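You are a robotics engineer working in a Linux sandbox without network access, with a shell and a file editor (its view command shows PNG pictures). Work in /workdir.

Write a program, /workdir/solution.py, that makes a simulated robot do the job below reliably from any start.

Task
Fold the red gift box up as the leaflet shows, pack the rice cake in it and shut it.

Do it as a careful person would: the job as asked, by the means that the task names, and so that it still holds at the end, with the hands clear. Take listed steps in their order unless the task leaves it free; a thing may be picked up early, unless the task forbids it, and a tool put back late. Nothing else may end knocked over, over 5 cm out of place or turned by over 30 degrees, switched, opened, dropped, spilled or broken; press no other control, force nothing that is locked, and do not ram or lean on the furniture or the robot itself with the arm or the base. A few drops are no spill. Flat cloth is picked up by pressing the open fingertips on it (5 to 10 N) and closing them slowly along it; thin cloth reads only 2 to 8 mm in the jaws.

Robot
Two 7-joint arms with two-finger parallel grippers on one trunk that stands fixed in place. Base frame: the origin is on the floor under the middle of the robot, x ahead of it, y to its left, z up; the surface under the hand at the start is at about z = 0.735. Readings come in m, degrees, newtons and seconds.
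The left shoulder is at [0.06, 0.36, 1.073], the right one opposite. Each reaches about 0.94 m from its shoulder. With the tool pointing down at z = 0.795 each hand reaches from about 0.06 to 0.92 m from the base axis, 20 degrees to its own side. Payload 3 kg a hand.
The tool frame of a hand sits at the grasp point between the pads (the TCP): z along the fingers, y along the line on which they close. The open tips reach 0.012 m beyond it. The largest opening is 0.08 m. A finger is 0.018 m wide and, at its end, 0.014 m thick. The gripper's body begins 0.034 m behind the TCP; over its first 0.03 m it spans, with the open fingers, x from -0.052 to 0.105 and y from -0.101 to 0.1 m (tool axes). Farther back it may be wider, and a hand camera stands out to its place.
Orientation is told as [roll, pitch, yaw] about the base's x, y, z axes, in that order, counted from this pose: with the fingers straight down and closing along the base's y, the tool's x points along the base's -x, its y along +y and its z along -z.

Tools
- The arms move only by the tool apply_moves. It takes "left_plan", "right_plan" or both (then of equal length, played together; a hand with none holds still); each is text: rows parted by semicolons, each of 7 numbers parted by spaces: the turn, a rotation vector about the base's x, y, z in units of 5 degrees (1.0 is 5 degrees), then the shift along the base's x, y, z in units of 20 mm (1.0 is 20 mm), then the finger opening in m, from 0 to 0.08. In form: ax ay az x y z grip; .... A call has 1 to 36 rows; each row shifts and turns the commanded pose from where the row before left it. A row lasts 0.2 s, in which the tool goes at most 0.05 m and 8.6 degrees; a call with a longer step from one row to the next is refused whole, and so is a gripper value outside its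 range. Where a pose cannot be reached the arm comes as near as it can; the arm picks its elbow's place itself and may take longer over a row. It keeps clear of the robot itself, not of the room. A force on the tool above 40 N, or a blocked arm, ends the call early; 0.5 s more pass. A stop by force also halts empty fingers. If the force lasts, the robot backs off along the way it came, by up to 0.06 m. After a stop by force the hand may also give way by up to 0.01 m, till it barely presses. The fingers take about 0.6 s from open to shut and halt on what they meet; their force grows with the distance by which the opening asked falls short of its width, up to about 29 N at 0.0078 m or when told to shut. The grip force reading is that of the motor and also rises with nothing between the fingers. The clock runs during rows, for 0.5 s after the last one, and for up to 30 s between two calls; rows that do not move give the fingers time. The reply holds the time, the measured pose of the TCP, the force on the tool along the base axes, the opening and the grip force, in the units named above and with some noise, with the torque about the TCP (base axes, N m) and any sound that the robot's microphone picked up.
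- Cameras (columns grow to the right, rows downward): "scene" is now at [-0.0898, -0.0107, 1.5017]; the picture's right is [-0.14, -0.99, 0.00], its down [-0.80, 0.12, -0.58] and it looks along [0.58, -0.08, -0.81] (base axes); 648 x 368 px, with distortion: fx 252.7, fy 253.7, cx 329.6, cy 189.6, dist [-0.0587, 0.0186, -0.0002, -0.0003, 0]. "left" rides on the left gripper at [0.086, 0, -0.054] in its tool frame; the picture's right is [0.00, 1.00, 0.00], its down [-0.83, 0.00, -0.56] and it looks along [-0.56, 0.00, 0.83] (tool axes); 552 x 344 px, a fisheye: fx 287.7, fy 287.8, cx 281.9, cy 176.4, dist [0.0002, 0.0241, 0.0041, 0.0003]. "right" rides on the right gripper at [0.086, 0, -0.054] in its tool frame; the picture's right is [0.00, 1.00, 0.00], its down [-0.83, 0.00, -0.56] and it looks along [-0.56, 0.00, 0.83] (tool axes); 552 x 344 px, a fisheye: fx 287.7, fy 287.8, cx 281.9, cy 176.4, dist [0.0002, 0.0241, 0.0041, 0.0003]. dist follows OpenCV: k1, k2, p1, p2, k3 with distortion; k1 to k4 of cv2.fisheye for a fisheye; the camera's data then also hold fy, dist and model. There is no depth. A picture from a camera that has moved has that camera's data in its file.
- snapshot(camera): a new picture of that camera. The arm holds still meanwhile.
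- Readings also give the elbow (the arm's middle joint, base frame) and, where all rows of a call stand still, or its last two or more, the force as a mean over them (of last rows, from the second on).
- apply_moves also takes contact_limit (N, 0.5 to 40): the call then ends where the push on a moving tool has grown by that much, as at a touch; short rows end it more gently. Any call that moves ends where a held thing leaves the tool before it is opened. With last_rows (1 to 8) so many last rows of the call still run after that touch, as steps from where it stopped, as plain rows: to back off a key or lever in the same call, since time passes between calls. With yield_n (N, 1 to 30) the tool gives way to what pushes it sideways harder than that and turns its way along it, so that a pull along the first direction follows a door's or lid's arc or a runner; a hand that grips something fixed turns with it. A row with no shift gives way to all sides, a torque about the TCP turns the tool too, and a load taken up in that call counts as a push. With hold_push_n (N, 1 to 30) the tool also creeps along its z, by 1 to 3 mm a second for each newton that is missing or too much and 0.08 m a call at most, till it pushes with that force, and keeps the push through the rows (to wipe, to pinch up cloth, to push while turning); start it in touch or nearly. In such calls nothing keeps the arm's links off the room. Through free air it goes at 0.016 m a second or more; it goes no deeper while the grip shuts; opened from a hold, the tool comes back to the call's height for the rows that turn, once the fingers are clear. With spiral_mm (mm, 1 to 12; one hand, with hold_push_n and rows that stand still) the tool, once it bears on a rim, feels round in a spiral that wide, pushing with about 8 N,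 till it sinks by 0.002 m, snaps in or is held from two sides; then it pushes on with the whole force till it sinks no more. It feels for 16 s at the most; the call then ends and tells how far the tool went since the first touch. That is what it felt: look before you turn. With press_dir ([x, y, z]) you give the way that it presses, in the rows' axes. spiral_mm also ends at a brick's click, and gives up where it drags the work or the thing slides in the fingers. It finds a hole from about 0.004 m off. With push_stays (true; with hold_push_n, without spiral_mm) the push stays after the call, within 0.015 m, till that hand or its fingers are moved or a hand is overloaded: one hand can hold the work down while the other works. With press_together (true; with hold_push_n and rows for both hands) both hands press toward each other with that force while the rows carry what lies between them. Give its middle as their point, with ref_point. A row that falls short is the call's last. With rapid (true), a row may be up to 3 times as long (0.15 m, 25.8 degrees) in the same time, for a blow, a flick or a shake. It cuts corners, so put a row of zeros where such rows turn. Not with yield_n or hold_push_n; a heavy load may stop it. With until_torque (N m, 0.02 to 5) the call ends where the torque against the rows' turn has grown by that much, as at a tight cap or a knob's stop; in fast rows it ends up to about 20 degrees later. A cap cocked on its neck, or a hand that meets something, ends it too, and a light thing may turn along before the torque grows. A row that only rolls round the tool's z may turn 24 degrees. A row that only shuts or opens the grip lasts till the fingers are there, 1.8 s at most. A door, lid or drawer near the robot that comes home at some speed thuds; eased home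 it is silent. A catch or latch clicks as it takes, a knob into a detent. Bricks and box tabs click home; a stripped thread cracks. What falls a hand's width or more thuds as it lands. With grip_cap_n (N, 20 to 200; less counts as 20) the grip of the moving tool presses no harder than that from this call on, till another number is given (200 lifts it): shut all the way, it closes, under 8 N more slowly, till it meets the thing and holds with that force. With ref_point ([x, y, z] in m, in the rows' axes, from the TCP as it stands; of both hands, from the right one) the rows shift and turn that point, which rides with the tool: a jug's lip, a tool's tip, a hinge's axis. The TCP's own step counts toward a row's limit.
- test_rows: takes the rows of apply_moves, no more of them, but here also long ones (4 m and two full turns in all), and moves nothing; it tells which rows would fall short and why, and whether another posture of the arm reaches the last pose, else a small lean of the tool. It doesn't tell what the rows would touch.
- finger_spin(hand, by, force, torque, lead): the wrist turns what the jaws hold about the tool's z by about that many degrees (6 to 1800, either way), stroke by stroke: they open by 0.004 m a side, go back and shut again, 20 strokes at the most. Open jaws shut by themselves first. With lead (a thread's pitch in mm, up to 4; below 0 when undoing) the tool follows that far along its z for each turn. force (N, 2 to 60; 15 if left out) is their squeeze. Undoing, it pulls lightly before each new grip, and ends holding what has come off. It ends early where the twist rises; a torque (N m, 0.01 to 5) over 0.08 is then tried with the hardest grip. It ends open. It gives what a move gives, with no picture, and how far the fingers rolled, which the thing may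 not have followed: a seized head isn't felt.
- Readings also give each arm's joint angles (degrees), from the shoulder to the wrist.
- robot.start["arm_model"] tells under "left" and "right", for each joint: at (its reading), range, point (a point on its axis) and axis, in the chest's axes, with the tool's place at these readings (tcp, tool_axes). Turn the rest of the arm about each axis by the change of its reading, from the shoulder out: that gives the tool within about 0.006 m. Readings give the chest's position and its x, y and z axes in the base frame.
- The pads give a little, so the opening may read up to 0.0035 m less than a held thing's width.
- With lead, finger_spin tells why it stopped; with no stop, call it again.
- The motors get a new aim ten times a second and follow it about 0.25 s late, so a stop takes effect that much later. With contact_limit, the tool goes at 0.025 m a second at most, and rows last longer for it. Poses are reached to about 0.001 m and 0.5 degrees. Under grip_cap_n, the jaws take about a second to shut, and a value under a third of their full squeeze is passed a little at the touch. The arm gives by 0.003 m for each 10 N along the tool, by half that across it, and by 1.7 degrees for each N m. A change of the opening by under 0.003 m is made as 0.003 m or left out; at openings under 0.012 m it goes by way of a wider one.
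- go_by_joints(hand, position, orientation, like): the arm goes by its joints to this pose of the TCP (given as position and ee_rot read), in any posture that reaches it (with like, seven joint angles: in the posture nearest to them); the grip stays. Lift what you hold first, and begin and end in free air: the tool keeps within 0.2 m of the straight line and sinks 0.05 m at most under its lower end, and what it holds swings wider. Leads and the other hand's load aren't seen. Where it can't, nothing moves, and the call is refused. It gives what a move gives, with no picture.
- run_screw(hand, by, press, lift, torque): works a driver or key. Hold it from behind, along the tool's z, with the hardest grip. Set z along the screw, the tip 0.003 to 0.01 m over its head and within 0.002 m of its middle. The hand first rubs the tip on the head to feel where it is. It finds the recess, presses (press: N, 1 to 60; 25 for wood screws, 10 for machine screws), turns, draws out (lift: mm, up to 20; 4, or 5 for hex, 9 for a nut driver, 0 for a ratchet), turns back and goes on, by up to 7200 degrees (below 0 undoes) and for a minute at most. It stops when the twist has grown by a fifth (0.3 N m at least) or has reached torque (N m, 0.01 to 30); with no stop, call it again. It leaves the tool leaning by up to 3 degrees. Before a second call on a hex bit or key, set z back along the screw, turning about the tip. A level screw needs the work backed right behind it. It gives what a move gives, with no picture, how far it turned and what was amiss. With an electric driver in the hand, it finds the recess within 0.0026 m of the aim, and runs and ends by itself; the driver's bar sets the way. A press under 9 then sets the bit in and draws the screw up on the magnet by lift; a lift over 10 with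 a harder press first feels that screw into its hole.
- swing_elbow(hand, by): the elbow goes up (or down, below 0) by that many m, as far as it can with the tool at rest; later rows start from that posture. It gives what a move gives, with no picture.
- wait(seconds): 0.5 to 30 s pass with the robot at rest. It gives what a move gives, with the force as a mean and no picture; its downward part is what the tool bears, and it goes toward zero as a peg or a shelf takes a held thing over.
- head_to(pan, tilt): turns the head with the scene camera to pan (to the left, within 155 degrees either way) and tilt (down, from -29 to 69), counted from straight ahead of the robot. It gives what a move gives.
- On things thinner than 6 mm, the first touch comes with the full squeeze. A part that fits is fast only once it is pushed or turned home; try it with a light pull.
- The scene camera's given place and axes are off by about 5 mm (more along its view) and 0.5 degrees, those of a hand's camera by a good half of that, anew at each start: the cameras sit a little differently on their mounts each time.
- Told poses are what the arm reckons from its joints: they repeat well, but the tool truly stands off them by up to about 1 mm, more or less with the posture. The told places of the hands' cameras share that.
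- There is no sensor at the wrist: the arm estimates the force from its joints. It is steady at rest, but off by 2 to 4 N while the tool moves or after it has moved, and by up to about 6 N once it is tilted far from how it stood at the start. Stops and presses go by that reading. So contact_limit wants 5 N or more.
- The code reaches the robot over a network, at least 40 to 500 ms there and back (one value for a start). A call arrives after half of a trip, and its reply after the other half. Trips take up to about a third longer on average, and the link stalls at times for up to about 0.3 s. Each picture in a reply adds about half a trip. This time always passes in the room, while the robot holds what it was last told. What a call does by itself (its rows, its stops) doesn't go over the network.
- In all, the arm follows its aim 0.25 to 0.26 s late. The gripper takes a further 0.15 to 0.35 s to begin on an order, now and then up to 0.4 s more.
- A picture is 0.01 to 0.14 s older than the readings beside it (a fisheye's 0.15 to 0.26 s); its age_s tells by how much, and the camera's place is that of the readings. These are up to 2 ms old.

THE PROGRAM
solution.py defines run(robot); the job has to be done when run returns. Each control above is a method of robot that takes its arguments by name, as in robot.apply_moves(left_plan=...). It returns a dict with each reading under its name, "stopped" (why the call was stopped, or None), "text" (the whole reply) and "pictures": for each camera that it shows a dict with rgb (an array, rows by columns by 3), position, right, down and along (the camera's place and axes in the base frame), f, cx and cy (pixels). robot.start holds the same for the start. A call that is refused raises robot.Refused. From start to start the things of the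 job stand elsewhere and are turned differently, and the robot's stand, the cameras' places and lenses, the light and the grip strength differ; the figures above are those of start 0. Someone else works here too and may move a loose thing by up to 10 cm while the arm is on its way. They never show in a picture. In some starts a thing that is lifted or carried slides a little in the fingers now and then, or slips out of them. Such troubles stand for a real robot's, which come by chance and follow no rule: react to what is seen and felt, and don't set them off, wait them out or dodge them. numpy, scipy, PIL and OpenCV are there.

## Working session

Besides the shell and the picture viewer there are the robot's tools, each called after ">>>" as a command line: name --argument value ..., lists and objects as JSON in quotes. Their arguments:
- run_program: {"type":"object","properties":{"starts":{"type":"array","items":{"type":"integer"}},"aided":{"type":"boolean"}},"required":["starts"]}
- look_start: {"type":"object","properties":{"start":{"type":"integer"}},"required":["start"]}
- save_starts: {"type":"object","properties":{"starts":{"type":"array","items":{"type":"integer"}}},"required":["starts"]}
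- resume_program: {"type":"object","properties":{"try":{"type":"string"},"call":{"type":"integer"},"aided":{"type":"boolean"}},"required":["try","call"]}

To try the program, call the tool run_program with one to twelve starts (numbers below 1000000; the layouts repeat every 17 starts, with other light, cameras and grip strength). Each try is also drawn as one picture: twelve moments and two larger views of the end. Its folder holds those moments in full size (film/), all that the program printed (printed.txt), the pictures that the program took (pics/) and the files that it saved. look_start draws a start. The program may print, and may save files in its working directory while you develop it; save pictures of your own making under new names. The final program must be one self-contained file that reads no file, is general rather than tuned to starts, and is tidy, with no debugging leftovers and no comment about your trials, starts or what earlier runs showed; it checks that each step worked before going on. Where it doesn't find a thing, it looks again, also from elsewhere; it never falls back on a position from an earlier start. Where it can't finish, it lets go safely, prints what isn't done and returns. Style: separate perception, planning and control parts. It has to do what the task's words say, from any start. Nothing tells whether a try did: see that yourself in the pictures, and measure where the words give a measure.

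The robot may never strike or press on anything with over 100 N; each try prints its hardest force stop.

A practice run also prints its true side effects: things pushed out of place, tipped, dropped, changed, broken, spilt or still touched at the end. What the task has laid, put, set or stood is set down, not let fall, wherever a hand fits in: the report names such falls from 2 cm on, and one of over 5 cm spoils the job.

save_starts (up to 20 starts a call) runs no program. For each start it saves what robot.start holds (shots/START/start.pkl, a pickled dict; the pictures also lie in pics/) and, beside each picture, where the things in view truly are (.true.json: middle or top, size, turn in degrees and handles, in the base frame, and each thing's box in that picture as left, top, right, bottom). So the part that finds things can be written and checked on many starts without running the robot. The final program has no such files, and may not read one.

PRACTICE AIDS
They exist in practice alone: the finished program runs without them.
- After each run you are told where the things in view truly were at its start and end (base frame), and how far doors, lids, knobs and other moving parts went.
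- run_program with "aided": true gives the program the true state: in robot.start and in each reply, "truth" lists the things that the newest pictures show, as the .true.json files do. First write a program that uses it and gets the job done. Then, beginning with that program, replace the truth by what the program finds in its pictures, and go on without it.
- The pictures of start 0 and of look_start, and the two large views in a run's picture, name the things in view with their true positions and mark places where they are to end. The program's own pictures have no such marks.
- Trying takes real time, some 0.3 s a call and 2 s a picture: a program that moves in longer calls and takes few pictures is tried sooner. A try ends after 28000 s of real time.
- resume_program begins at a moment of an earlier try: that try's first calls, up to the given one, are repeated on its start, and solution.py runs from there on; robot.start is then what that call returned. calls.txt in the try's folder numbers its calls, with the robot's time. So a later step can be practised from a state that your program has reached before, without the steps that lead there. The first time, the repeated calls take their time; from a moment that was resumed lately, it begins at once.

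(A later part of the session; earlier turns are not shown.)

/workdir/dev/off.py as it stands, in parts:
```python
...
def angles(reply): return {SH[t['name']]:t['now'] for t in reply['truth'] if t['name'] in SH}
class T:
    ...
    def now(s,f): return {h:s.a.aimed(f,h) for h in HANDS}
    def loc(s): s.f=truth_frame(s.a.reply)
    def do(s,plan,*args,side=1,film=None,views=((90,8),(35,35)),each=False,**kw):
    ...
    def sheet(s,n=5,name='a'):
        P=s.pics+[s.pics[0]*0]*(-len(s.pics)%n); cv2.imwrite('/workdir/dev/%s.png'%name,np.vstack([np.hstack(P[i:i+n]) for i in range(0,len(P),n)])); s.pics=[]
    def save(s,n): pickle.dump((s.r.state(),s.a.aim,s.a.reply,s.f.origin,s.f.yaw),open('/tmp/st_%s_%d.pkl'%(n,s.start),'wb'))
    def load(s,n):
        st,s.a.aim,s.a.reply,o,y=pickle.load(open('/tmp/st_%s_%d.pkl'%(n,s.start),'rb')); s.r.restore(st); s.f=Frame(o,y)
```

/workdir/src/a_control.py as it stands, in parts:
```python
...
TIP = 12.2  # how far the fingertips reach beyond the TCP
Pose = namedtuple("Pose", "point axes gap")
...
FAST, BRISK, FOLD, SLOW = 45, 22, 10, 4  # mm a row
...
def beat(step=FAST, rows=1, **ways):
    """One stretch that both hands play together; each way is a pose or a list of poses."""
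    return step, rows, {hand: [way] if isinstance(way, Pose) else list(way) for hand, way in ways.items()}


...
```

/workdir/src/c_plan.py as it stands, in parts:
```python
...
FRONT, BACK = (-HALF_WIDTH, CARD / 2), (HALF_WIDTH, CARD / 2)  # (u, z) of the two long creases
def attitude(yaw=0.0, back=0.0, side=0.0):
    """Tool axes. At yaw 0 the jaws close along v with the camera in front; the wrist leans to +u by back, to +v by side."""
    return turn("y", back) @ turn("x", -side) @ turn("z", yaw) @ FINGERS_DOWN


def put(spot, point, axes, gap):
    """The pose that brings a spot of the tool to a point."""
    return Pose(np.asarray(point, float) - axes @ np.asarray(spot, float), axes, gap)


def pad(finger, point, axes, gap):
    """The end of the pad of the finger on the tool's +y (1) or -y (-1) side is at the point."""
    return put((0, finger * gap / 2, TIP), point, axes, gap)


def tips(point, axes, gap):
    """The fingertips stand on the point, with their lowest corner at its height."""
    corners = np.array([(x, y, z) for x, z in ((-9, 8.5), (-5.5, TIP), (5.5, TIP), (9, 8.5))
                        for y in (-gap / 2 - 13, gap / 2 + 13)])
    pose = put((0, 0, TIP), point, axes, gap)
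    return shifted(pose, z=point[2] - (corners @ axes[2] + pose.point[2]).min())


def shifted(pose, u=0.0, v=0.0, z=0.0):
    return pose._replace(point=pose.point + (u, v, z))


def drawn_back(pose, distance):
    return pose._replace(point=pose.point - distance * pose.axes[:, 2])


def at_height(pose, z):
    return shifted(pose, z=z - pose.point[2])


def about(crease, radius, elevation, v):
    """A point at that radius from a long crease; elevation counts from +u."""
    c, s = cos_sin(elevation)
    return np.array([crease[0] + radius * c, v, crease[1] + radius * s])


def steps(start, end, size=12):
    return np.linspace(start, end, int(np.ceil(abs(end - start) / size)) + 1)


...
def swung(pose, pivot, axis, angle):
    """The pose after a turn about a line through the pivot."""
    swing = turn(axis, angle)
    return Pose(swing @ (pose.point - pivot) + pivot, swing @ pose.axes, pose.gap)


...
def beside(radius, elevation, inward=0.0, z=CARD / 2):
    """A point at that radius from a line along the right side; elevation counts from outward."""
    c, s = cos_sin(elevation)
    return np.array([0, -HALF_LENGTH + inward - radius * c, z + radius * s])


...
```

View /workdir/dev/a.png

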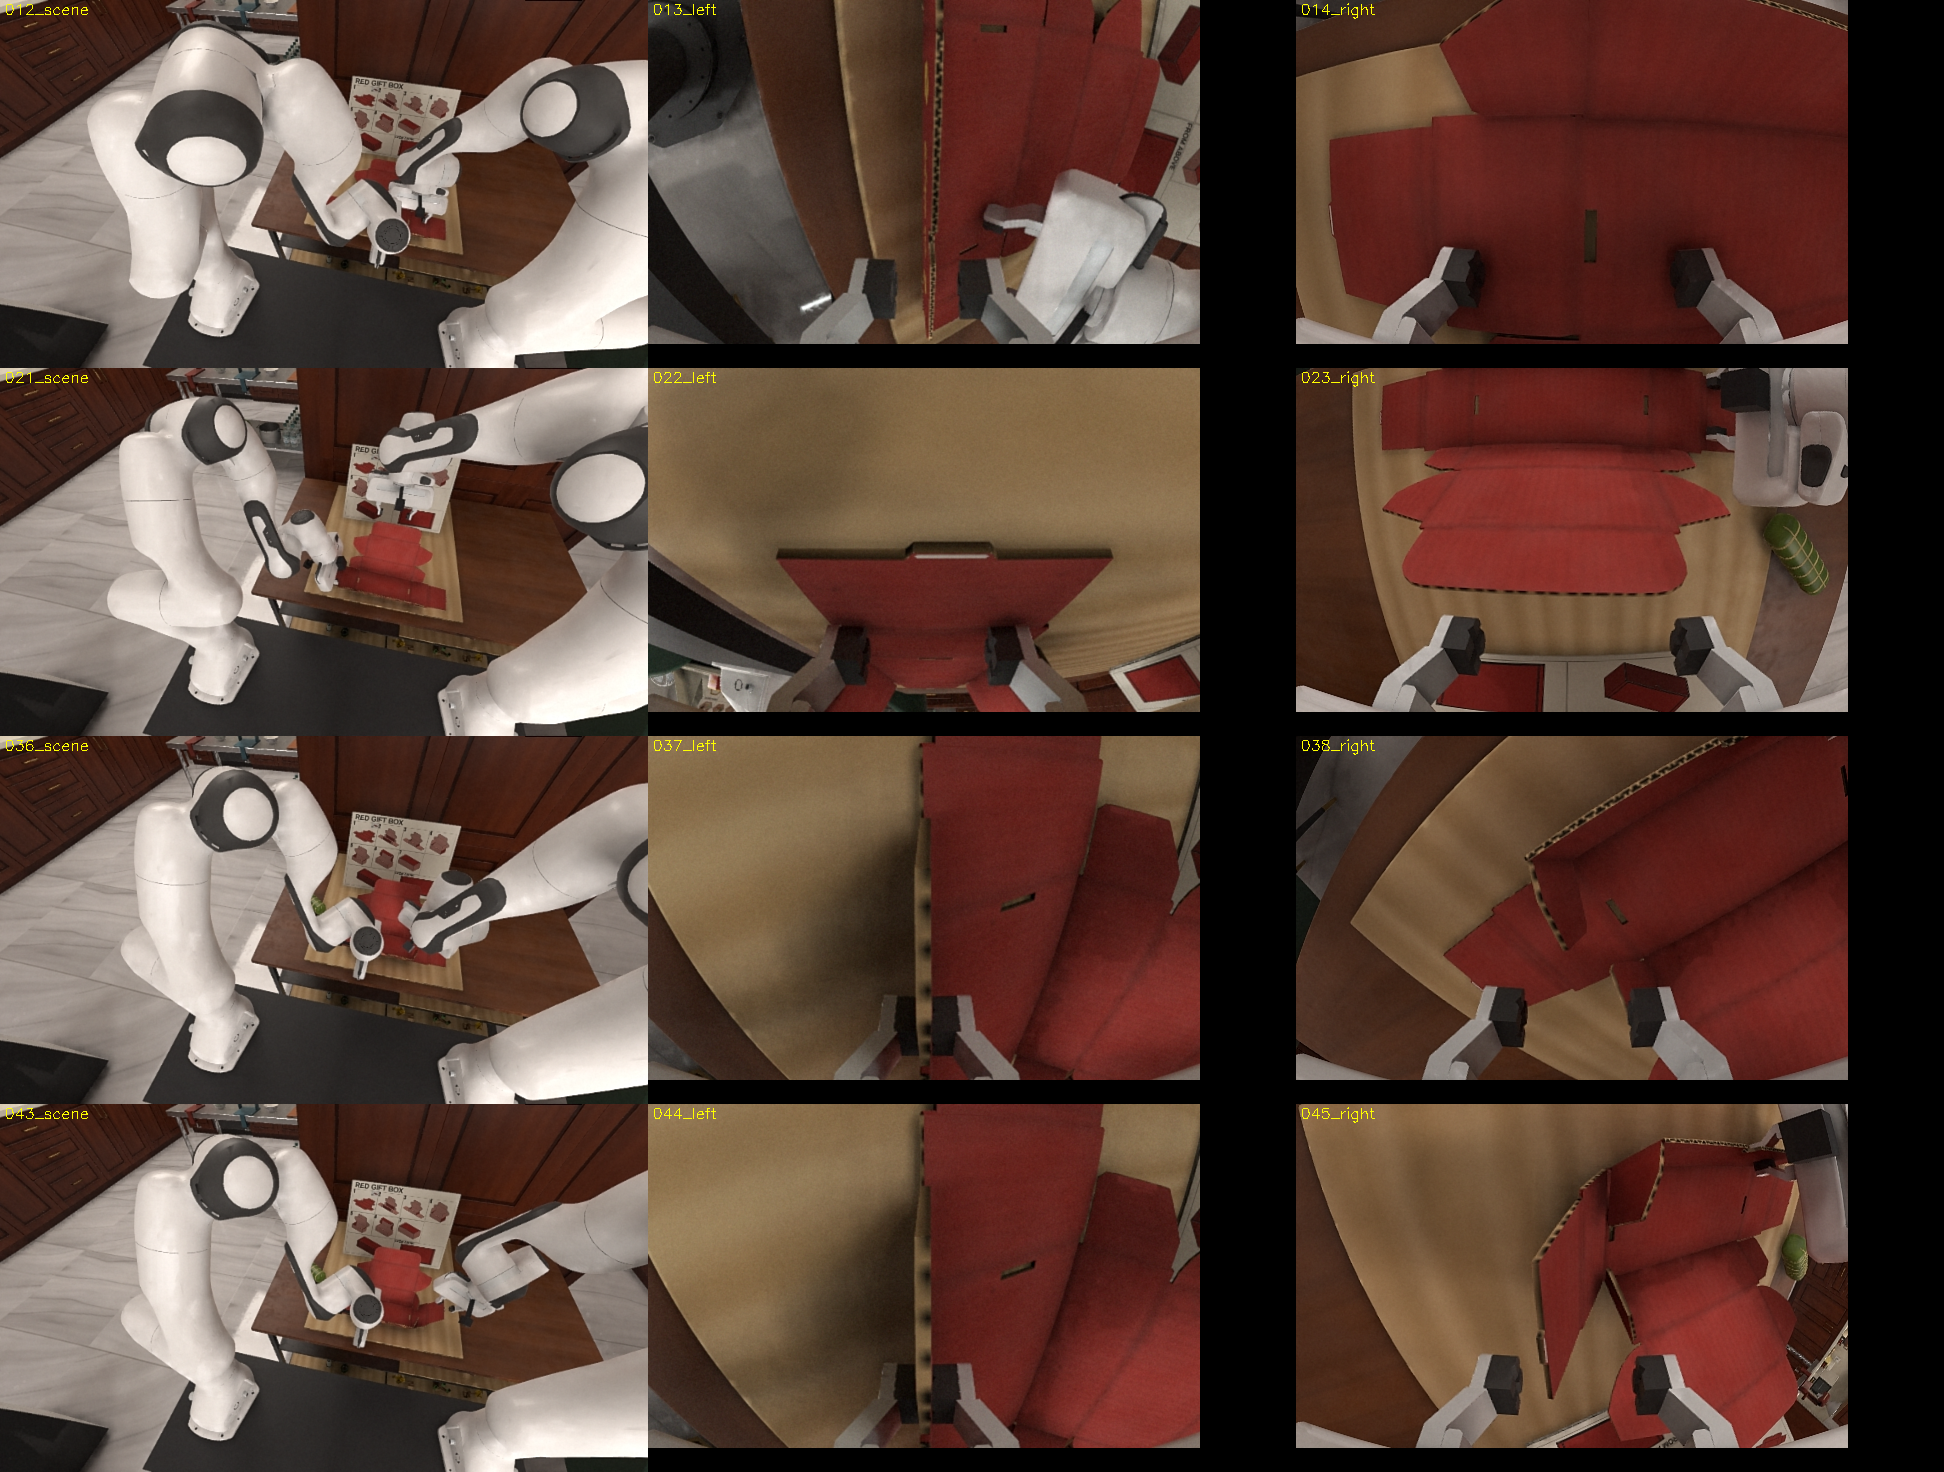

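```bash
cd /workdir
cat > dev/p2.py <<'E'
def let_go_front(now):
    L=now['left']._replace(gap=30)
    return [beat(left=L), beat(left=[drawn_back(L,50), tips((-20,230,170),attitude(-45),40)])]
def lid_grip(wall, gap):
    return Pose(about(BACK, 129, wall, 80), attitude(90, back=90 - wall, side=50), gap)
def take_lid(now, wall):
    g=lid_grip(wall,50)
    return [beat(left=[at_height(now['left'],190),drawn_back(g,70)]),beat(BRISK,left=g),beat(left=g._replace(gap=0))]
def swing_lid(now, angle):
    return [beat(FOLD,left=[swung(now['left'],about(BACK,0,0,0),'y',-a) for a in steps(0,angle)[1:]])]
def raise_side2(now, pivot, tilt):
    def scoop(point):
        return pad(-1, point, attitude(side=-27), 44)
    tipped = swung(now["left"], np.array([0, pivot, 0]), "x", -tilt)
    arc = [scoop(beside(np.interp(a, (20, 90), (112, 100)), a)) for a in steps(16, 104)]
    return [beat(right=[at_height(now["right"], 100), scoop((0, -240, 70))]), beat(BRISK, left=tipped, right=scoop((0, -238, 12))),
            beat(FOLD, right=scoop((0, -217, 14))), beat(FOLD, left=now["left"], right=arc[0]), beat(BRISK, right=arc), beat(),
            beat(BRISK, right=arc[::-1][:5] + [scoop(beside(135, 45))])]
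def palm(u,v,z,lean):
    return put((-20,0,-34),(u,v,z),attitude(90,side=-lean),0)
def bar(now):
    return [beat(right=[at_height(now['right'],130),palm(-108,-232,110,25)]),beat(BRISK,right=palm(-108,-228,62,25)),
      beat(BRISK,right=[palm(-108,-180,66,25),palm(-108,-135,85,25),palm(-108,-100,96,22)]),
      beat(FOLD,right=[palm(-108,-82,92,20)]),
      beat(FOLD,right=[palm(-62,-80,90,20)]),
      beat(FOLD,right=[palm(-69,-68,72,8)]),
      beat(SLOW,right=[palm(-71,-62,60,0)]),beat()]
def let_go_lid(now):
    L=now['left']._replace(gap=40)
    return [beat(left=L), beat(left=[drawn_back(L,70)])]
ROLL=np.array([-12,0,0])
def roll2():
    def pusher(point, side):
        return put((0, 26 + 13, TIP), point+ROLL, attitude(side=side), 52)
    def jaws(inward, z, side, gap):
        return put((0, 0, TIP), beside(0, 0, inward, z)+ROLL, attitude(side=side), gap)
    rise = [pusher(beside(104, a), -15) for a in steps(26, 88)]
    over = [pusher(beside(np.interp(a, (90, 180), (44, 52)), a, 3.4, 62), -15) for a in steps(100, 180, 20)]
    return [beat(right=[shifted(rise[0], v=-35, z=90), shifted(rise[0], v=-30)]), beat(BRISK, right=rise),
            beat(FOLD, right=over),
            beat(FOLD, right=[jaws(17, 38, -10, 52), jaws(14, 22, 0, 52)]), beat(FOLD, right=jaws(3.4, 21, 0, 24), rows=3),
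            beat(right=jaws(3.4, 21, 0, 8.5)), beat(3, right=jaws(3.4, 13, 0, 8.5)), beat(), beat(right=jaws(3.4, 17, 0, 8.5))]
E
cat > dev/o1.py <<'E'
exec(open('/workdir/dev/off.py').read())
exec(open('/workdir/dev/p2.py').read())
t=T(int(sys.argv[1]))
V=((0,25),(-90,12))
t.load('side'); print(angles(t.a.reply))
t.do(take_lid,60,side=-1,film=1,views=V); t.do(let_go_front); t.loc()
t.do(fold_ear,1,60,45,side=-1,film=1,views=V); t.do(fold_ear,-1,62,35,side=-1,film=1,views=V); t.loc()
t.do(raise_side2,98,5.5,side=-1,film=1,views=V); t.loc(); t.save('sides2')
t.do(swing_lid,30,side=-1); t.loc(); t.save('lid2')
t.do(bar,side=-1,each=True,film=1,views=V); t.save('bar')
t.sheet(6)
E
time python3 dev/o1.py 1
```

```text
{'F': np.float64(61.94233802559017), 'B': np.float64(60.138680143258085), 'Lid': np.float64(-0.2156982474107463), 'T': np.float64(-0.025224221756326), 'lfe': np.float64(-0.012152213596657444), 'lbe': np.float64(-0.012540101413324388), 'lw': np.float64(-0.013178528416403556), 'lo': np.float64(0.041538049769532), 'lt': np.float64(-0.04509410183010654), 'li': np.float64(-0.043736185670622735), 'rfe': np.float64(70.6095702638303), 'rbe': np.float64(62.49141753518808), 'rw': np.float64(-0.01418054114073166), 'ro': np.float64(43.73235818293687), 'rt': np.float64(2.110337057468492), 'ri': np.float64(0.10629241314909833)}
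take_lid t=63 d[0. 1.] y0.1 t0 | F=62 B=60 rfe=68 rbe=60 ro=43 | F/Ltip+=32 F/Ltip-=32 Lid/Rtip+=26 Lid/Rtip-=27 Rtip+/rw=6 Rtip-/rw=5
let_go_front t=66 d[0. 1.] y0.1 t0 | F=61 B=60 rfe=68 rbe=59 ro=43 | F/Ltip+=32 F/Ltip-=32 Lid/Rtip+=26 Lid/Rtip-=27 Rtip+/rw=6 Rtip-/rw=5
fold_ear t=71 d[-5. -4.] y1.2 t3 | F=61 B=60 Lid=3 lbe=68 lw=-4 rfe=67 rbe=60 ro=43 | Lblack/lw=5 Lbody/lw=5 Lid/Rtip+=33 Lid/Rtip-=33 Ltip+/lbe=20 Rtip+/rw=7 Rtip-/rw=7
fold_ear t=78 d[-2. -2.] y0.6 t1 | F=62 B=60 lfe=62 lbe=65 lw=-4 rfe=67 rbe=59 ro=42 | Lid/Rtip+=29 Lid/Rtip-=31 Ltip+/lfe=6 Rtip+/rw=9 Rtip-/rw=5
raise_side2 t=84 d[1. 0.] y-0.2 t1 | F=60 B=60 lfe=63 lbe=68 lw=-4 lo=44 rfe=67 rbe=59 ro=42 | Lid/Rtip+=29 Lid/Rtip-=30 Ltip+/li=3 Rtip+/rw=8 Rtip-/rw=6 lbe/lo=2 lfe/lo=2
swing_lid t=87 d[-8.  1.] y-0.4 t1 | F=60 B=81 Lid=8 lfe=61 lbe=73 lw=-4 lo=39 rfe=67 rbe=69 ro=33 | Lid/Rtip+=30 Lid/Rtip-=30 Rtip+/rw=6 Rtip-/rw=6 lbe/lo=1 rbe/ro=2
bar.0 t=90 d[-0.  0.] y0.0 t1 | F=61 B=81 Lid=8 lfe=60 lbe=74 lw=-4 lo=39 rfe=67 rbe=71 ro=34 | Lid/Rtip+=30 Lid/Rtip-=30 Rtip+/rw=2 Rtip-/rw=3 lbe/lo=1 rbe/ro=2
bar.1 t=91 d[0. 0.] y0.0 t1 | F=61 B=81 Lid=8 lfe=60 lbe=74 lw=-4 lo=39 rfe=67 rbe=71 ro=35 | Lid/Rtip+=30 Lid/Rtip-=30 Rtip+/rw=2 Rtip-/rw=3 lbe/lo=1 rbe/ro=1
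bar.2 t=93 d[-0. -0.] y0.3 t1 | F=59 B=81 Lid=7 lfe=85 lbe=88 lw=-4 lo=84 lt=7 li=4 rfe=67 rbe=72 ro=35 | Lbody/li=2 Lid/Rtip+=30 Lid/Rtip-=30 Rtip+/rw=2 Rtip-/rw=3 lbe/lo=1 lfe/lo=1 rbe/ro=1
bar.3 t=94 d[-0. -1.] y0.4 t1 | F=59 B=81 Lid=7 lfe=90 lbe=90 lw=-4 lo=91 lt=13 li=8 rfe=67 rbe=72 ro=35 | Lbody/li=3 Lid/Rtip+=30 Lid/Rtip-=30 Rtip+/rw=3 Rtip-/rw=2 lbe/lo=2 lfe/lo=1 rbe/ro=1
bar.4 t=96 d[ 6. -2.] y-0.3 t0 | F=83 B=85 Lid=5 lfe=90 lbe=90 lw=-4 lo=91 lt=15 li=10 rfe=68 rbe=73 ro=27 | F/Lshank+=7 F/Ltip+=3 Lbody/li=4 Lid/Rtip+=31 Lid/Rtip-=30 Rtip+/rw=6 Rtip-/rw=6 lbe/lo=2 lfe/lo=3 rbe/ro=4 rfe/ro=2
bar.5 t=97 d[ 6. -2.] y-0.1 t0 | F=84 B=86 Lid=4 lfe=90 lbe=90 lw=-4 lo=91 lt=51 li=11 rfe=69 rbe=73 ro=24 | F/Lshank+=9 Lbody/li=5 Lid/Rtip+=31 Lid/Rtip-=29 Rtip+/rw=4 Rtip-/rw=4 lbe/lo=2 lfe/lo=2 rbe/ro=3 rfe/ro=3
bar.6 t=99 d[ 6. -2.] y-0.1 t0 | F=85 B=87 Lid=3 lfe=90 lbe=90 lw=-4 lo=91 lt=80 li=9 rfe=70 rbe=73 ro=23 | F/Lshank+=9 Lbody/li=5 Lbody/lt=3 Lid/Rtip+=31 Lid/Rtip-=27 Rtip+/rw=4 Rtip-/rw=4 lbe/lo=2 lfe/lo=2 rbe/ro=2 rfe/ro=4
bar.7 t=100 d[ 6. -2.] y-0.1 t0 | F=85 B=87 Lid=3 lfe=90 lbe=90 lw=-4 lo=90 lt=81 li=9 rfe=70 rbe=73 ro=23 | F/Lshank+=3 Lbody/li=6 Lbody/lt=3 Lid/Rtip+=29 Lid/Rtip-=27 Rtip+/rw=4 Rtip-/rw=4 lbe/lo=1 lfe/lo=1 rbe/ro=3 rfe/ro=2
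real	0m7.706s
user	0m7.159s
sys	0m0.297s
```

View /workdir/dev/a.png

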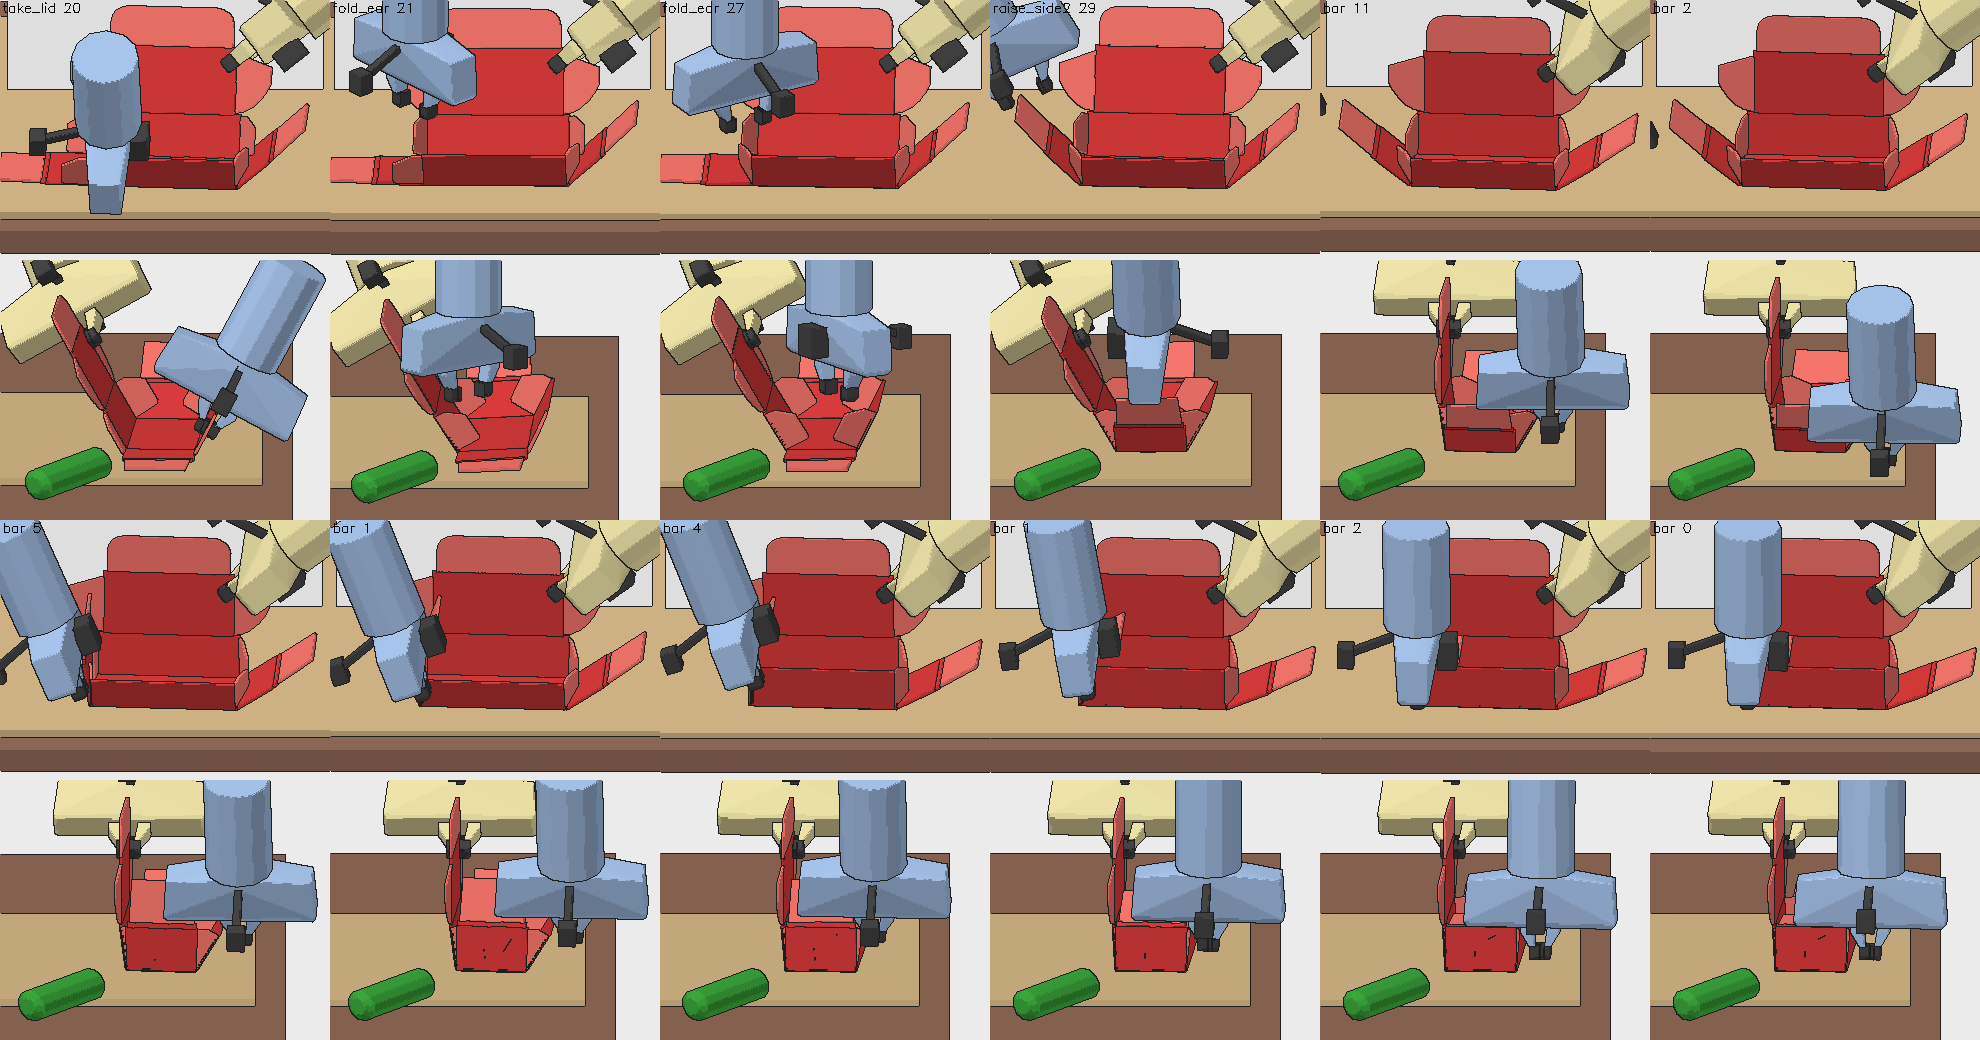

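```bash
cd /workdir; cat >> dev/p2.py <<'E'
def lift_bar(now):
    return [beat(FOLD,right=shifted(now['right'],u=-6)),beat(BRISK,right=[palm(-80,-90,100,10),palm(-100,-170,130,10)])]
def leave(now):
    R=now['right']._replace(gap=30)
    return [beat(right=R),beat(right=at_height(R,120))]
E
cat > dev/o1.py <<'E'
exec(open('/workdir/dev/off.py').read())
exec(open('/workdir/dev/p2.py').read())
t=T(int(sys.argv[1]))
V=((0,25),(-90,12))
t.load('bar'); t.loc()
t.do(let_go_lid,side=-1,film=1,views=V)
t.do(roll2,each=True,film=1,views=V)
t.do(leave); t.do(take_lid,86,side=-1); t.do(lift_bar,side=-1,film=1,views=V); t.loc()
t.do(roll2,side=-1,each=True); t.do(leave,side=-1,film=1,views=V); t.save('body')
t.sheet(6)
E
time python3 dev/o1.py 1 | sed 's/Lid\/Rtip[+-]=[0-9]* //g; s/Rtip[+-]\/rw=[0-9]* //g'
```

```text
let_go_lid t=101 d[-0. -0.] y-0.2 t0 | F=85 B=69 lfe=89 lbe=89 lw=-4 lo=90 lt=81 li=9 rfe=72 rbe=63 ro=28 | F/Lshank+=4 Lbody/li=6 Lbody/lt=3 lbe/lo=1 lbe/lt=2 lfe/lo=1 rbe/ro=3 rfe/ro=3
roll2.0 t=105 d[ 0. -1.] y-0.3 t0 | F=84 B=67 lfe=89 lbe=89 lw=-4 lo=90 lt=81 li=9 rfe=76 rbe=61 ro=35 | F/Lshank+=3 Lbody/li=6 Lbody/lt=3 lbe/lo=1 lfe/lo=1 rfe/ro=3
roll2.1 t=107 d[ 1. -0.] y-0.2 t0 | F=84 B=63 lfe=89 lbe=89 lw=-4 lo=90 lt=81 li=9 rfe=88 rbe=86 ro=83 rt=8 ri=5 | F/Lshank+=3 Lbody/li=6 Lbody/lt=3 Rshank+/ri=8 Rtip+/ri=1 lbe/lo=1 lfe/lo=1 rbe/ro=1 rfe/ro=2
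roll2.2 t=110 d[2. 0.] y0.0 t0 | F=84 B=63 lfe=89 lbe=89 lw=-4 lo=90 lt=81 li=9 rfe=90 rbe=90 ro=90 rt=81 ri=13 | F/Lshank+=4 Lbody/li=6 Lbody/lt=3 Rtip+/ri=3 lbe/lo=1 lfe/lo=1 rbe/ro=2 rfe/ro=3
roll2.3 t=111 d[2. 0.] y0.0 t0 | F=84 B=63 lfe=89 lbe=89 lw=-4 lo=90 lt=81 li=9 rfe=89 rbe=89 ro=89 rt=103 ri=35 | !arms=10 F/Lshank+=2 Lbody/li=6 Lbody/lt=3 Rtip+/ri=5 lbe/lo=1 lfe/lo=1 rbe/ro=1 rfe/ro=1 rfe/rt=9
roll2.4 t=113 d[ 2. -2.] y-0.2 t0 | F=84 B=63 lfe=89 lbe=88 lw=-4 lo=88 lt=82 li=9 rfe=89 rbe=88 ro=88 rt=100 ri=63 | F/Lshank+=2 Lbody/li=6 Lbody/lt=3 Rtip+/ri=4 Rtip-/ro=3 lbe/lo=1 lfe/lo=1 rbe/ro=1 rfe/ri=4 rfe/ro=3 rfe/rt=5
roll2.5 t=114 d[ 2. -1.] y-0.0 t0 | F=84 B=63 lfe=89 lbe=88 lw=-4 lo=88 lt=82 li=9 rfe=89 rbe=89 ro=90 rt=90 ri=90 | F/Lshank+=2 Lbody/li=6 Lbody/lt=3 Rtip+/ri=13 Rtip-/ro=17 floor/ri=11 lbe/lo=1 lfe/lo=1 rbe/ro=1 rfe/ri=5 rfe/ro=2 rfe/rt=3
roll2.6 t=115 d[ 2. -1.] y-0.0 t0 | F=84 B=63 lfe=89 lbe=88 lw=-4 lo=88 lt=83 li=9 rfe=89 rbe=89 ro=90 rt=90 ri=90 | F/Lshank+=1 Lbody/li=6 Lbody/lt=3 Rbody/rt=6 Rtip+/ri=2 Rtip-/ro=5 lbe/lo=1 lfe/lo=1 rbe/ro=1 rfe/ri=0 rfe/ro=1
roll2.7 t=116 d[ 2. -1.] y-0.0 t0 | F=84 B=63 lfe=89 lbe=88 lw=-4 lo=88 lt=83 li=9 rfe=89 rbe=89 ro=90 rt=90 ri=90 | F/Lshank+=1 Lbody/li=6 Lbody/lt=3 Rbody/rt=7 Rtip+/ri=1 Rtip-/ro=4 lbe/lo=1 lfe/lo=1 rbe/ro=1 rfe/ro=1
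roll2.8 t=117 d[ 2. -1.] y-0.0 t0 | F=84 B=63 lfe=89 lbe=88 lw=-4 lo=89 lt=83 li=9 rfe=89 rbe=89 ro=90 rt=90 ri=90 | F/Lshank+=2 Lbody/li=6 Lbody/lt=3 Rbody/rt=7 Rtip+/ri=1 Rtip-/ro=4 lbe/lo=1 lfe/lo=1 rbe/ro=1 rfe/ro=1
leave t=119 d[ 2. -1.] y0.0 t0 | F=83 B=63 lfe=89 lbe=88 lw=-4 lo=88 lt=83 li=9 rfe=89 rbe=89 ro=89 rt=90 ri=90 | F/Lshank+=2 Lbody/li=6 Lbody/lt=3 lbe/lo=1 lfe/lo=1 rbe/ro=1 rfe/ro=1
take_lid t=124 d[ 2. -1.] y-0.0 t0 | F=83 B=63 lfe=89 lbe=88 lw=-4 lo=88 lt=83 li=9 rfe=89 rbe=89 ro=89 rt=90 ri=90 | F/Lshank+=2 Lbody/li=6 Lbody/lt=3 lbe/lo=1 lfe/lo=1 rbe/ro=1 rfe/ro=1
lift_bar t=126 d[ 15. -37.] y10.3 t0 | F=76 B=63 lfe=74 lbe=70 lw=-4 lo=49 lt=44 rfe=89 rbe=89 ro=89 rt=90 ri=90 | F/Lshank+=1 Lbody/li=7 Lbody/lt=4 lbe/lo=1 lfe/lo=1 rbe/ro=1 rfe/ro=1 rfe/rt=1
roll2.0 t=130 d[-0. -0.] y-0.0 t0 | F=69 B=63 lfe=69 lbe=69 lw=-4 lo=49 lt=43 rfe=89 rbe=89 ro=89 rt=90 ri=90 | lfe/lo=1 rbe/ro=1 rfe/ro=1 rfe/rt=2
roll2.1 t=132 d[  3. -21.] y2.8 t0 | F=67 B=63 lfe=70 lbe=68 lw=-4 lo=53 lt=46 rfe=89 rbe=89 ro=89 rt=90 ri=90 | Ltip-/li=0 lfe/lo=1 rbe/ro=1 rfe/ro=1
roll2.2 t=134 d[ 20. -88.] y11.1 t0 | F=66 B=63 lfe=70 lbe=68 lw=-4 lo=53 lt=46 rfe=89 rbe=89 ro=89 rt=90 ri=90 | Ltip-/li=1 lfe/lo=0 rbe/ro=1 rfe/ro=1
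roll2.3 t=136 d[  26. -102.] y13.3 t17 | F=66 B=62 lfe=67 lbe=68 lw=-4 lo=28 lt=91 li=16 rfe=89 rbe=89 ro=89 rt=90 ri=90 | Lbody/li=4 Lid/Rbody=1 Ltip-/li=3 rbe/ro=1 rfe/ro=1
roll2.4 t=137 d[  27. -101.] y13.2 t18 | F=66 B=61 lfe=66 lbe=68 lw=-4 lo=24 lt=87 li=15 rfe=89 rbe=89 ro=89 rt=90 ri=90 | Lbody/li=4 Lid/Rbody=1 rbe/ro=1 rfe/ro=1
roll2.5 t=138 d[  27. -101.] y13.2 t19 | F=66 B=61 lfe=66 lbe=68 lw=-4 lo=24 lt=87 li=15 rfe=89 rbe=89 ro=89 rt=90 ri=90 | Lbody/li=3 rbe/ro=1 rfe/ro=1
roll2.6 t=140 d[  27. -100.] y13.4 t20 | F=65 B=60 lfe=65 lbe=68 lw=-4 lo=20 lt=91 li=17 rfe=89 rbe=89 ro=89 rt=90 ri=90 | Lbody/li=9 Lid/Rbody=1 rbe/ro=1 rfe/ro=1
roll2.7 t=141 d[  27. -100.] y13.4 t21 | F=65 B=60 lfe=65 lbe=68 lw=-4 lo=21 lt=91 li=17 rfe=89 rbe=89 ro=89 rt=90 ri=90 | Lbody/li=10 Lid/Rbody=1 rbe/ro=1 rfe/ro=1
roll2.8 t=142 d[  27. -100.] y13.5 t21 | F=65 B=59 lfe=65 lbe=68 lw=-4 lo=23 lt=89 li=16 rfe=89 rbe=89 ro=89 rt=90 ri=90 | Lbody/li=7 Lid/Rbody=0 rbe/ro=1 rfe/ro=1
leave t=143 d[  31. -106.] y14.7 t0 | F=65 B=60 lfe=66 lbe=68 lw=-4 lo=48 lt=49 li=5 rfe=89 rbe=89 ro=89 rt=90 ri=90 | Lbody/li=3 Lid/Rbody=0 lfe/lo=0 rbe/ro=1 rfe/ro=1
real	0m7.539s
user	0m7.526s
sys	0m0.157s
```

View /workdir/dev/a.png

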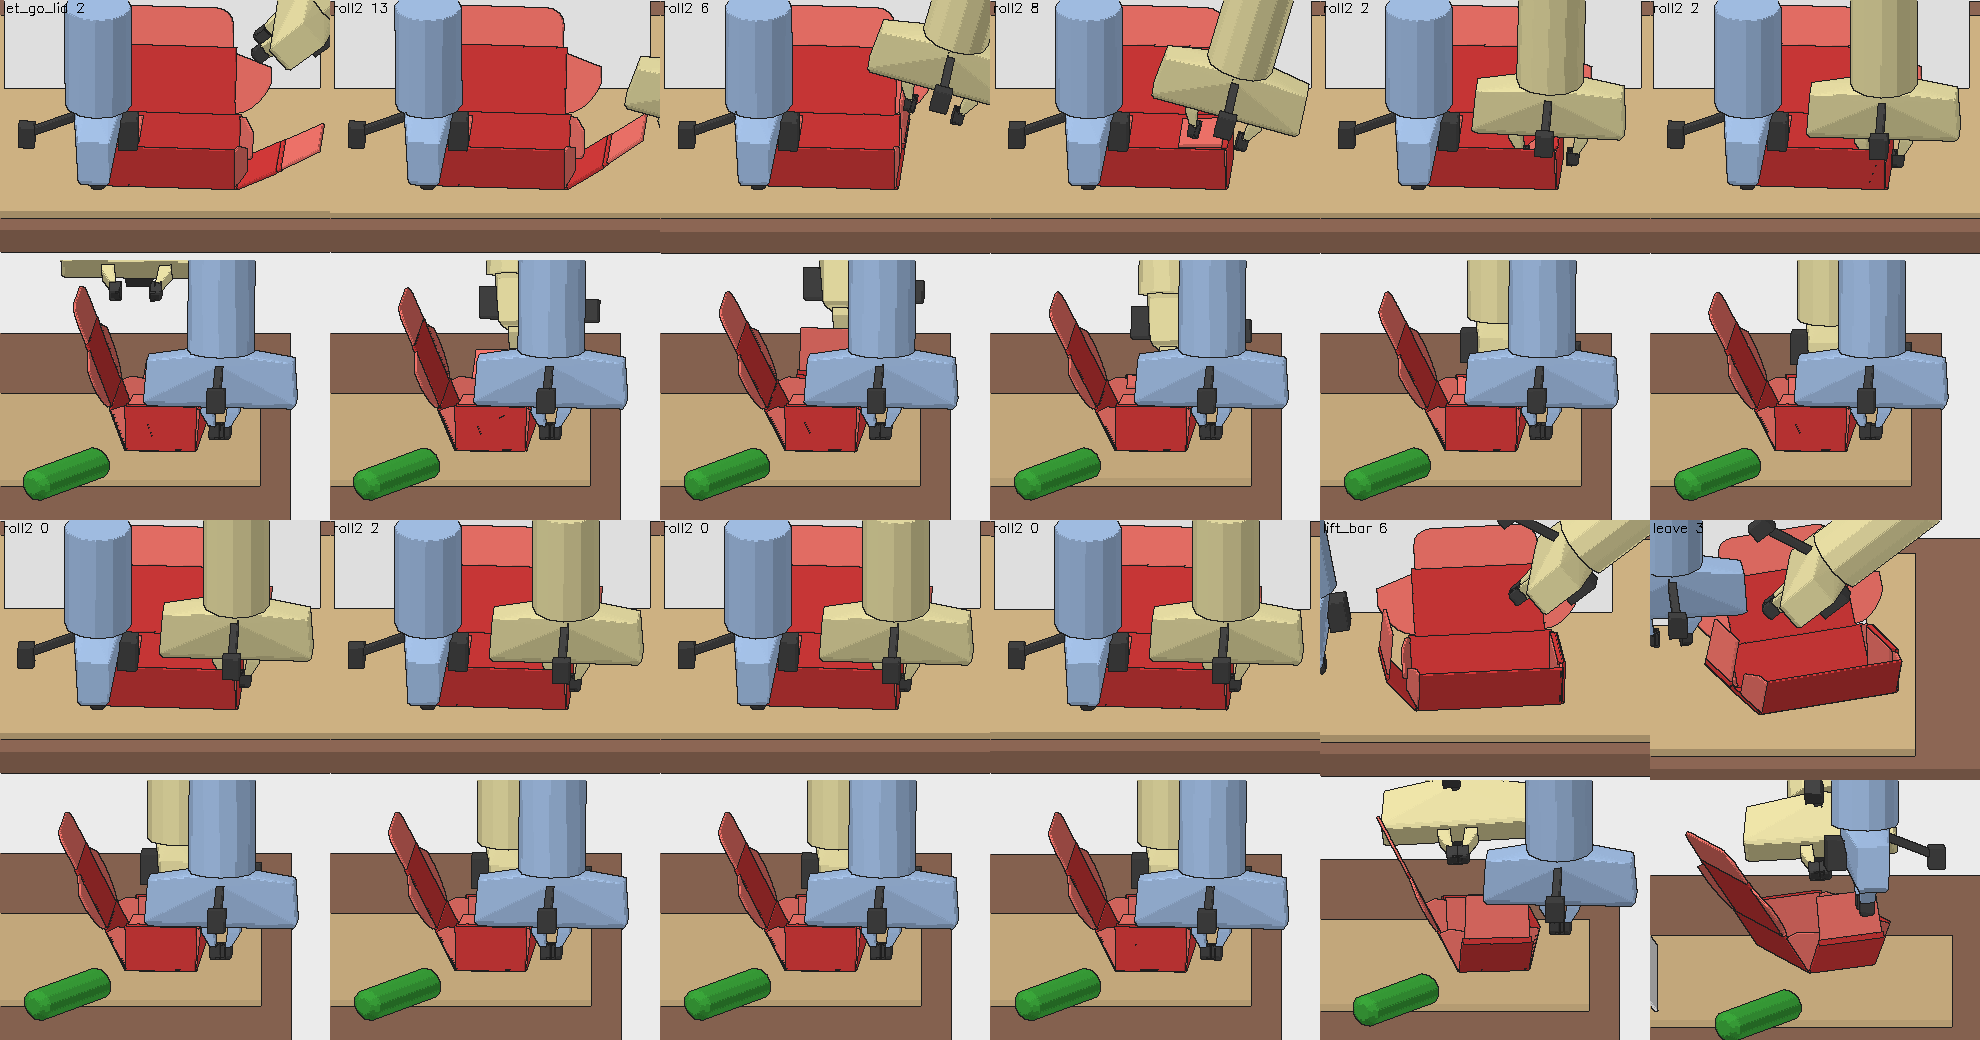

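```bash
cd /workdir; cat >> dev/p2.py <<'E'
def bar(now,z,drag,lean):
    return [beat(right=[at_height(now['right'],130),palm(-108,-232,110,25)]),beat(BRISK,right=palm(-108,-228,62,25)),
      beat(BRISK,right=[palm(-108,-180,66,25),palm(-108,-135,85,25),palm(-108,-100,96,22)]),
      beat(FOLD,right=[palm(-108,-82,92,20)]),
      beat(FOLD,right=[palm(-62,-80,90,20)]),
      beat(FOLD,right=[palm(-69,-72,72,8)]),
      beat(SLOW,right=[palm(-71,-68,62,lean),palm(-71,-68+drag,z,lean)]),beat()]
E
cat > dev/o1.py <<'E'
exec(open('/workdir/dev/off.py').read())
exec(open('/workdir/dev/p2.py').read())
t=T(int(sys.argv[1]))
for z,drag,lean in ((56,0,0),(56,4,0),(54,4,0),(54,8,0),(54,4,-4)):
    print(z,drag,lean)
    t.load('lid2'); t.do(bar,z,drag,lean,side=-1); t.loc()
    t.do(let_go_lid,side=-1)
    t.do(roll2)
E
time python3 dev/o1.py 1 | sed 's/Lid\/Rtip[+-]=[0-9]* //g; s/Rtip[+-]\/rw=[0-9]* //g' | cut -c1-250
```

```text
56 0 0
bar t=94 d[ 6. -2.] y-0.1 t0 | F=85 B=87 Lid=3 lfe=89 lbe=89 lw=-4 lo=90 lt=87 li=3 rfe=69 rbe=72 ro=22 | F/Lshank+=10 F/Ltip+=3 Lbody/li=9 Lbody/lt=10 lbe/lo=2 lfe/lo=2 rbe/ro=4 rfe/ro=4
let_go_lid t=96 d[-0. -0.] y-0.2 t0 | F=85 B=76 lfe=89 lbe=89 lw=-4 lo=90 lt=87 li=3 rfe=71 rbe=63 ro=26 | F/Lshank+=4 Lbody/li=9 Lbody/lt=8 lbe/lo=1 lbe/lt=2 lfe/lo=1 rbe/ro=2 rfe/ro=3
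roll2 t=106 d[ 2. -0.] y-0.0 t0 | F=84 B=63 lfe=89 lbe=88 lw=-4 lo=88 lt=89 li=3 rfe=89 rbe=89 ro=90 rt=90 ri=90 | F/Lshank+=4 Lbody/li=9 Lbody/lt=10 Rbody/rt=6 Rshank+/ri=9 Rtip+/ri=11 Rtip-/ro=13 floor/ri=10 lbe/lo=1 lbe/lt=1 lfe/lo=1 rbe/ro=2 rfe/
56 4 0
bar t=94 d[ 6. -2.] y0.0 t0 | F=85 B=87 Lid=3 lfe=90 lbe=90 lw=-4 lo=91 lt=87 li=3 rfe=69 rbe=72 ro=22 | F/Lshank+=10 F/Ltip+=3 Lbody/li=9 Lbody/lt=10 lbe/lo=4 lfe/lo=4 rbe/ro=4 rfe/ro=5
let_go_lid t=96 d[ 0. -0.] y-0.0 t0 | F=85 B=77 lfe=90 lbe=90 lw=-4 lo=90 lt=87 li=3 rfe=71 rbe=63 ro=26 | F/Lshank+=3 Lbody/li=9 Lbody/lt=11 lbe/lo=3 lbe/lt=1 lfe/lo=2 rbe/ro=3 rfe/ro=3
roll2 t=106 d[ 2. -0.] y0.1 t0 | F=84 B=63 lfe=89 lbe=89 lw=-4 lo=89 lt=88 li=3 rfe=89 rbe=89 ro=90 rt=90 ri=90 | !arms=13 F/Lshank+=4 Lbody/li=9 Lbody/lt=11 Rbody/rt=6 Rshank+/ri=10 Rtip+/ri=11 Rtip-/ro=14 floor/ri=10 lbe/lo=1 lbe/lt=1 lfe/lo=1 rbe/
54 4 0
bar t=95 d[ 6. -2.] y0.1 t0 | F=85 B=87 Lid=3 lfe=90 lbe=90 lw=-4 lo=91 lt=89 rfe=69 rbe=72 ro=22 | F/Lshank+=10 F/Ltip+=3 Lbody/li=9 Lbody/lt=17 lbe/lo=6 lfe/lo=6 rbe/ro=4 rfe/ro=5
let_go_lid t=96 d[ 0. -0.] y-0.0 t0 | F=85 B=78 lfe=90 lbe=90 lw=-4 lo=91 lt=89 rfe=71 rbe=63 ro=26 | F/Lshank+=4 Lbody/li=9 Lbody/lt=17 lbe/lo=4 lbe/lt=1 lfe/lo=4 rbe/ro=3 rfe/ro=3
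roll2 t=106 d[ 2. -1.] y0.1 t0 | F=84 B=68 lfe=89 lbe=89 lw=-4 lo=90 lt=91 rfe=89 rbe=89 ro=90 rt=90 ri=90 | !arms=13 F/Lshank+=4 Lbody/li=9 Lbody/lt=18 Rbody/rt=8 Rshank+/ri=12 Rtip+/ri=11 Rtip-/ro=14 floor/ri=10 lbe/lo=1 lbe/lt=4 lfe/lo=2 rbe/ro=2 
54 8 0
bar t=95 d[ 7. -2.] y0.1 t0 | F=85 B=87 Lid=3 lfe=90 lbe=90 lw=-4 lo=91 lt=89 rfe=69 rbe=72 ro=22 | F/Lshank+=10 F/Ltip+=3 Lbody/li=9 Lbody/lt=17 lbe/lo=6 lfe/lo=7 rbe/ro=4 rfe/ro=5
let_go_lid t=96 d[ 0. -0.] y0.0 t0 | F=85 B=79 lfe=90 lbe=90 lw=-4 lo=91 lt=89 rfe=71 rbe=63 ro=26 | F/Lshank+=5 Lbody/li=9 Lbody/lt=18 lbe/lo=5 lbe/lt=1 lfe/lo=5 rbe/ro=4 rfe/ro=3
roll2 t=106 d[ 2. -1.] y0.1 t0 | F=84 B=69 lfe=89 lbe=89 lw=-4 lo=90 lt=91 rfe=89 rbe=89 ro=90 rt=90 ri=90 | !arms=10 F/Lshank+=4 Lbody/li=9 Lbody/lt=17 Rbody/rt=8 Rshank+/ri=12 Rtip+/ri=11 Rtip-/ro=14 floor/ri=10 lbe/lo=1 lbe/lt=4 lfe/lo=1 rbe/ro=4 
54 4 -4
bar t=95 d[ 6. -2.] y-0.0 t0 | F=85 B=87 Lid=3 lfe=90 lbe=90 lw=-4 lo=91 lt=91 li=3 rfe=69 rbe=72 ro=22 | F/Lshank+=11 F/Ltip+=3 Lbody/li=9 Lbody/lt=10 lbe/lo=4 lfe/lo=3 rbe/ro=4 rfe/ro=4
let_go_lid t=96 d[ 0. -0.] y-0.1 t0 | F=85 B=78 lfe=89 lbe=89 lw=-4 lo=90 lt=91 li=3 rfe=71 rbe=63 ro=26 | F/Lshank+=5 Lbody/li=9 Lbody/lt=10 lbe/lo=2 lbe/lt=1 lfe/lo=2 rbe/ro=3 rfe/ro=3
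roll2 t=106 d[ 2. -0.] y0.0 t0 | F=84 B=63 lfe=88 lbe=87 lw=-4 lo=86 lt=93 li=5 rfe=89 rbe=89 ro=90 rt=90 ri=90 | !arms=2 F/Lbody=4 F/Lshank+=4 Lbody/li=9 Lbody/lt=10 Rbody/rt=6 Rshank+/ri=11 Rtip+/ri=11 Rtip-/ro=13 floor/ri=9 lbe/lo=1 lbe/lt=3 lfe/l
real	0m18.528s
user	0m18.340s
sys	0m0.168s
```

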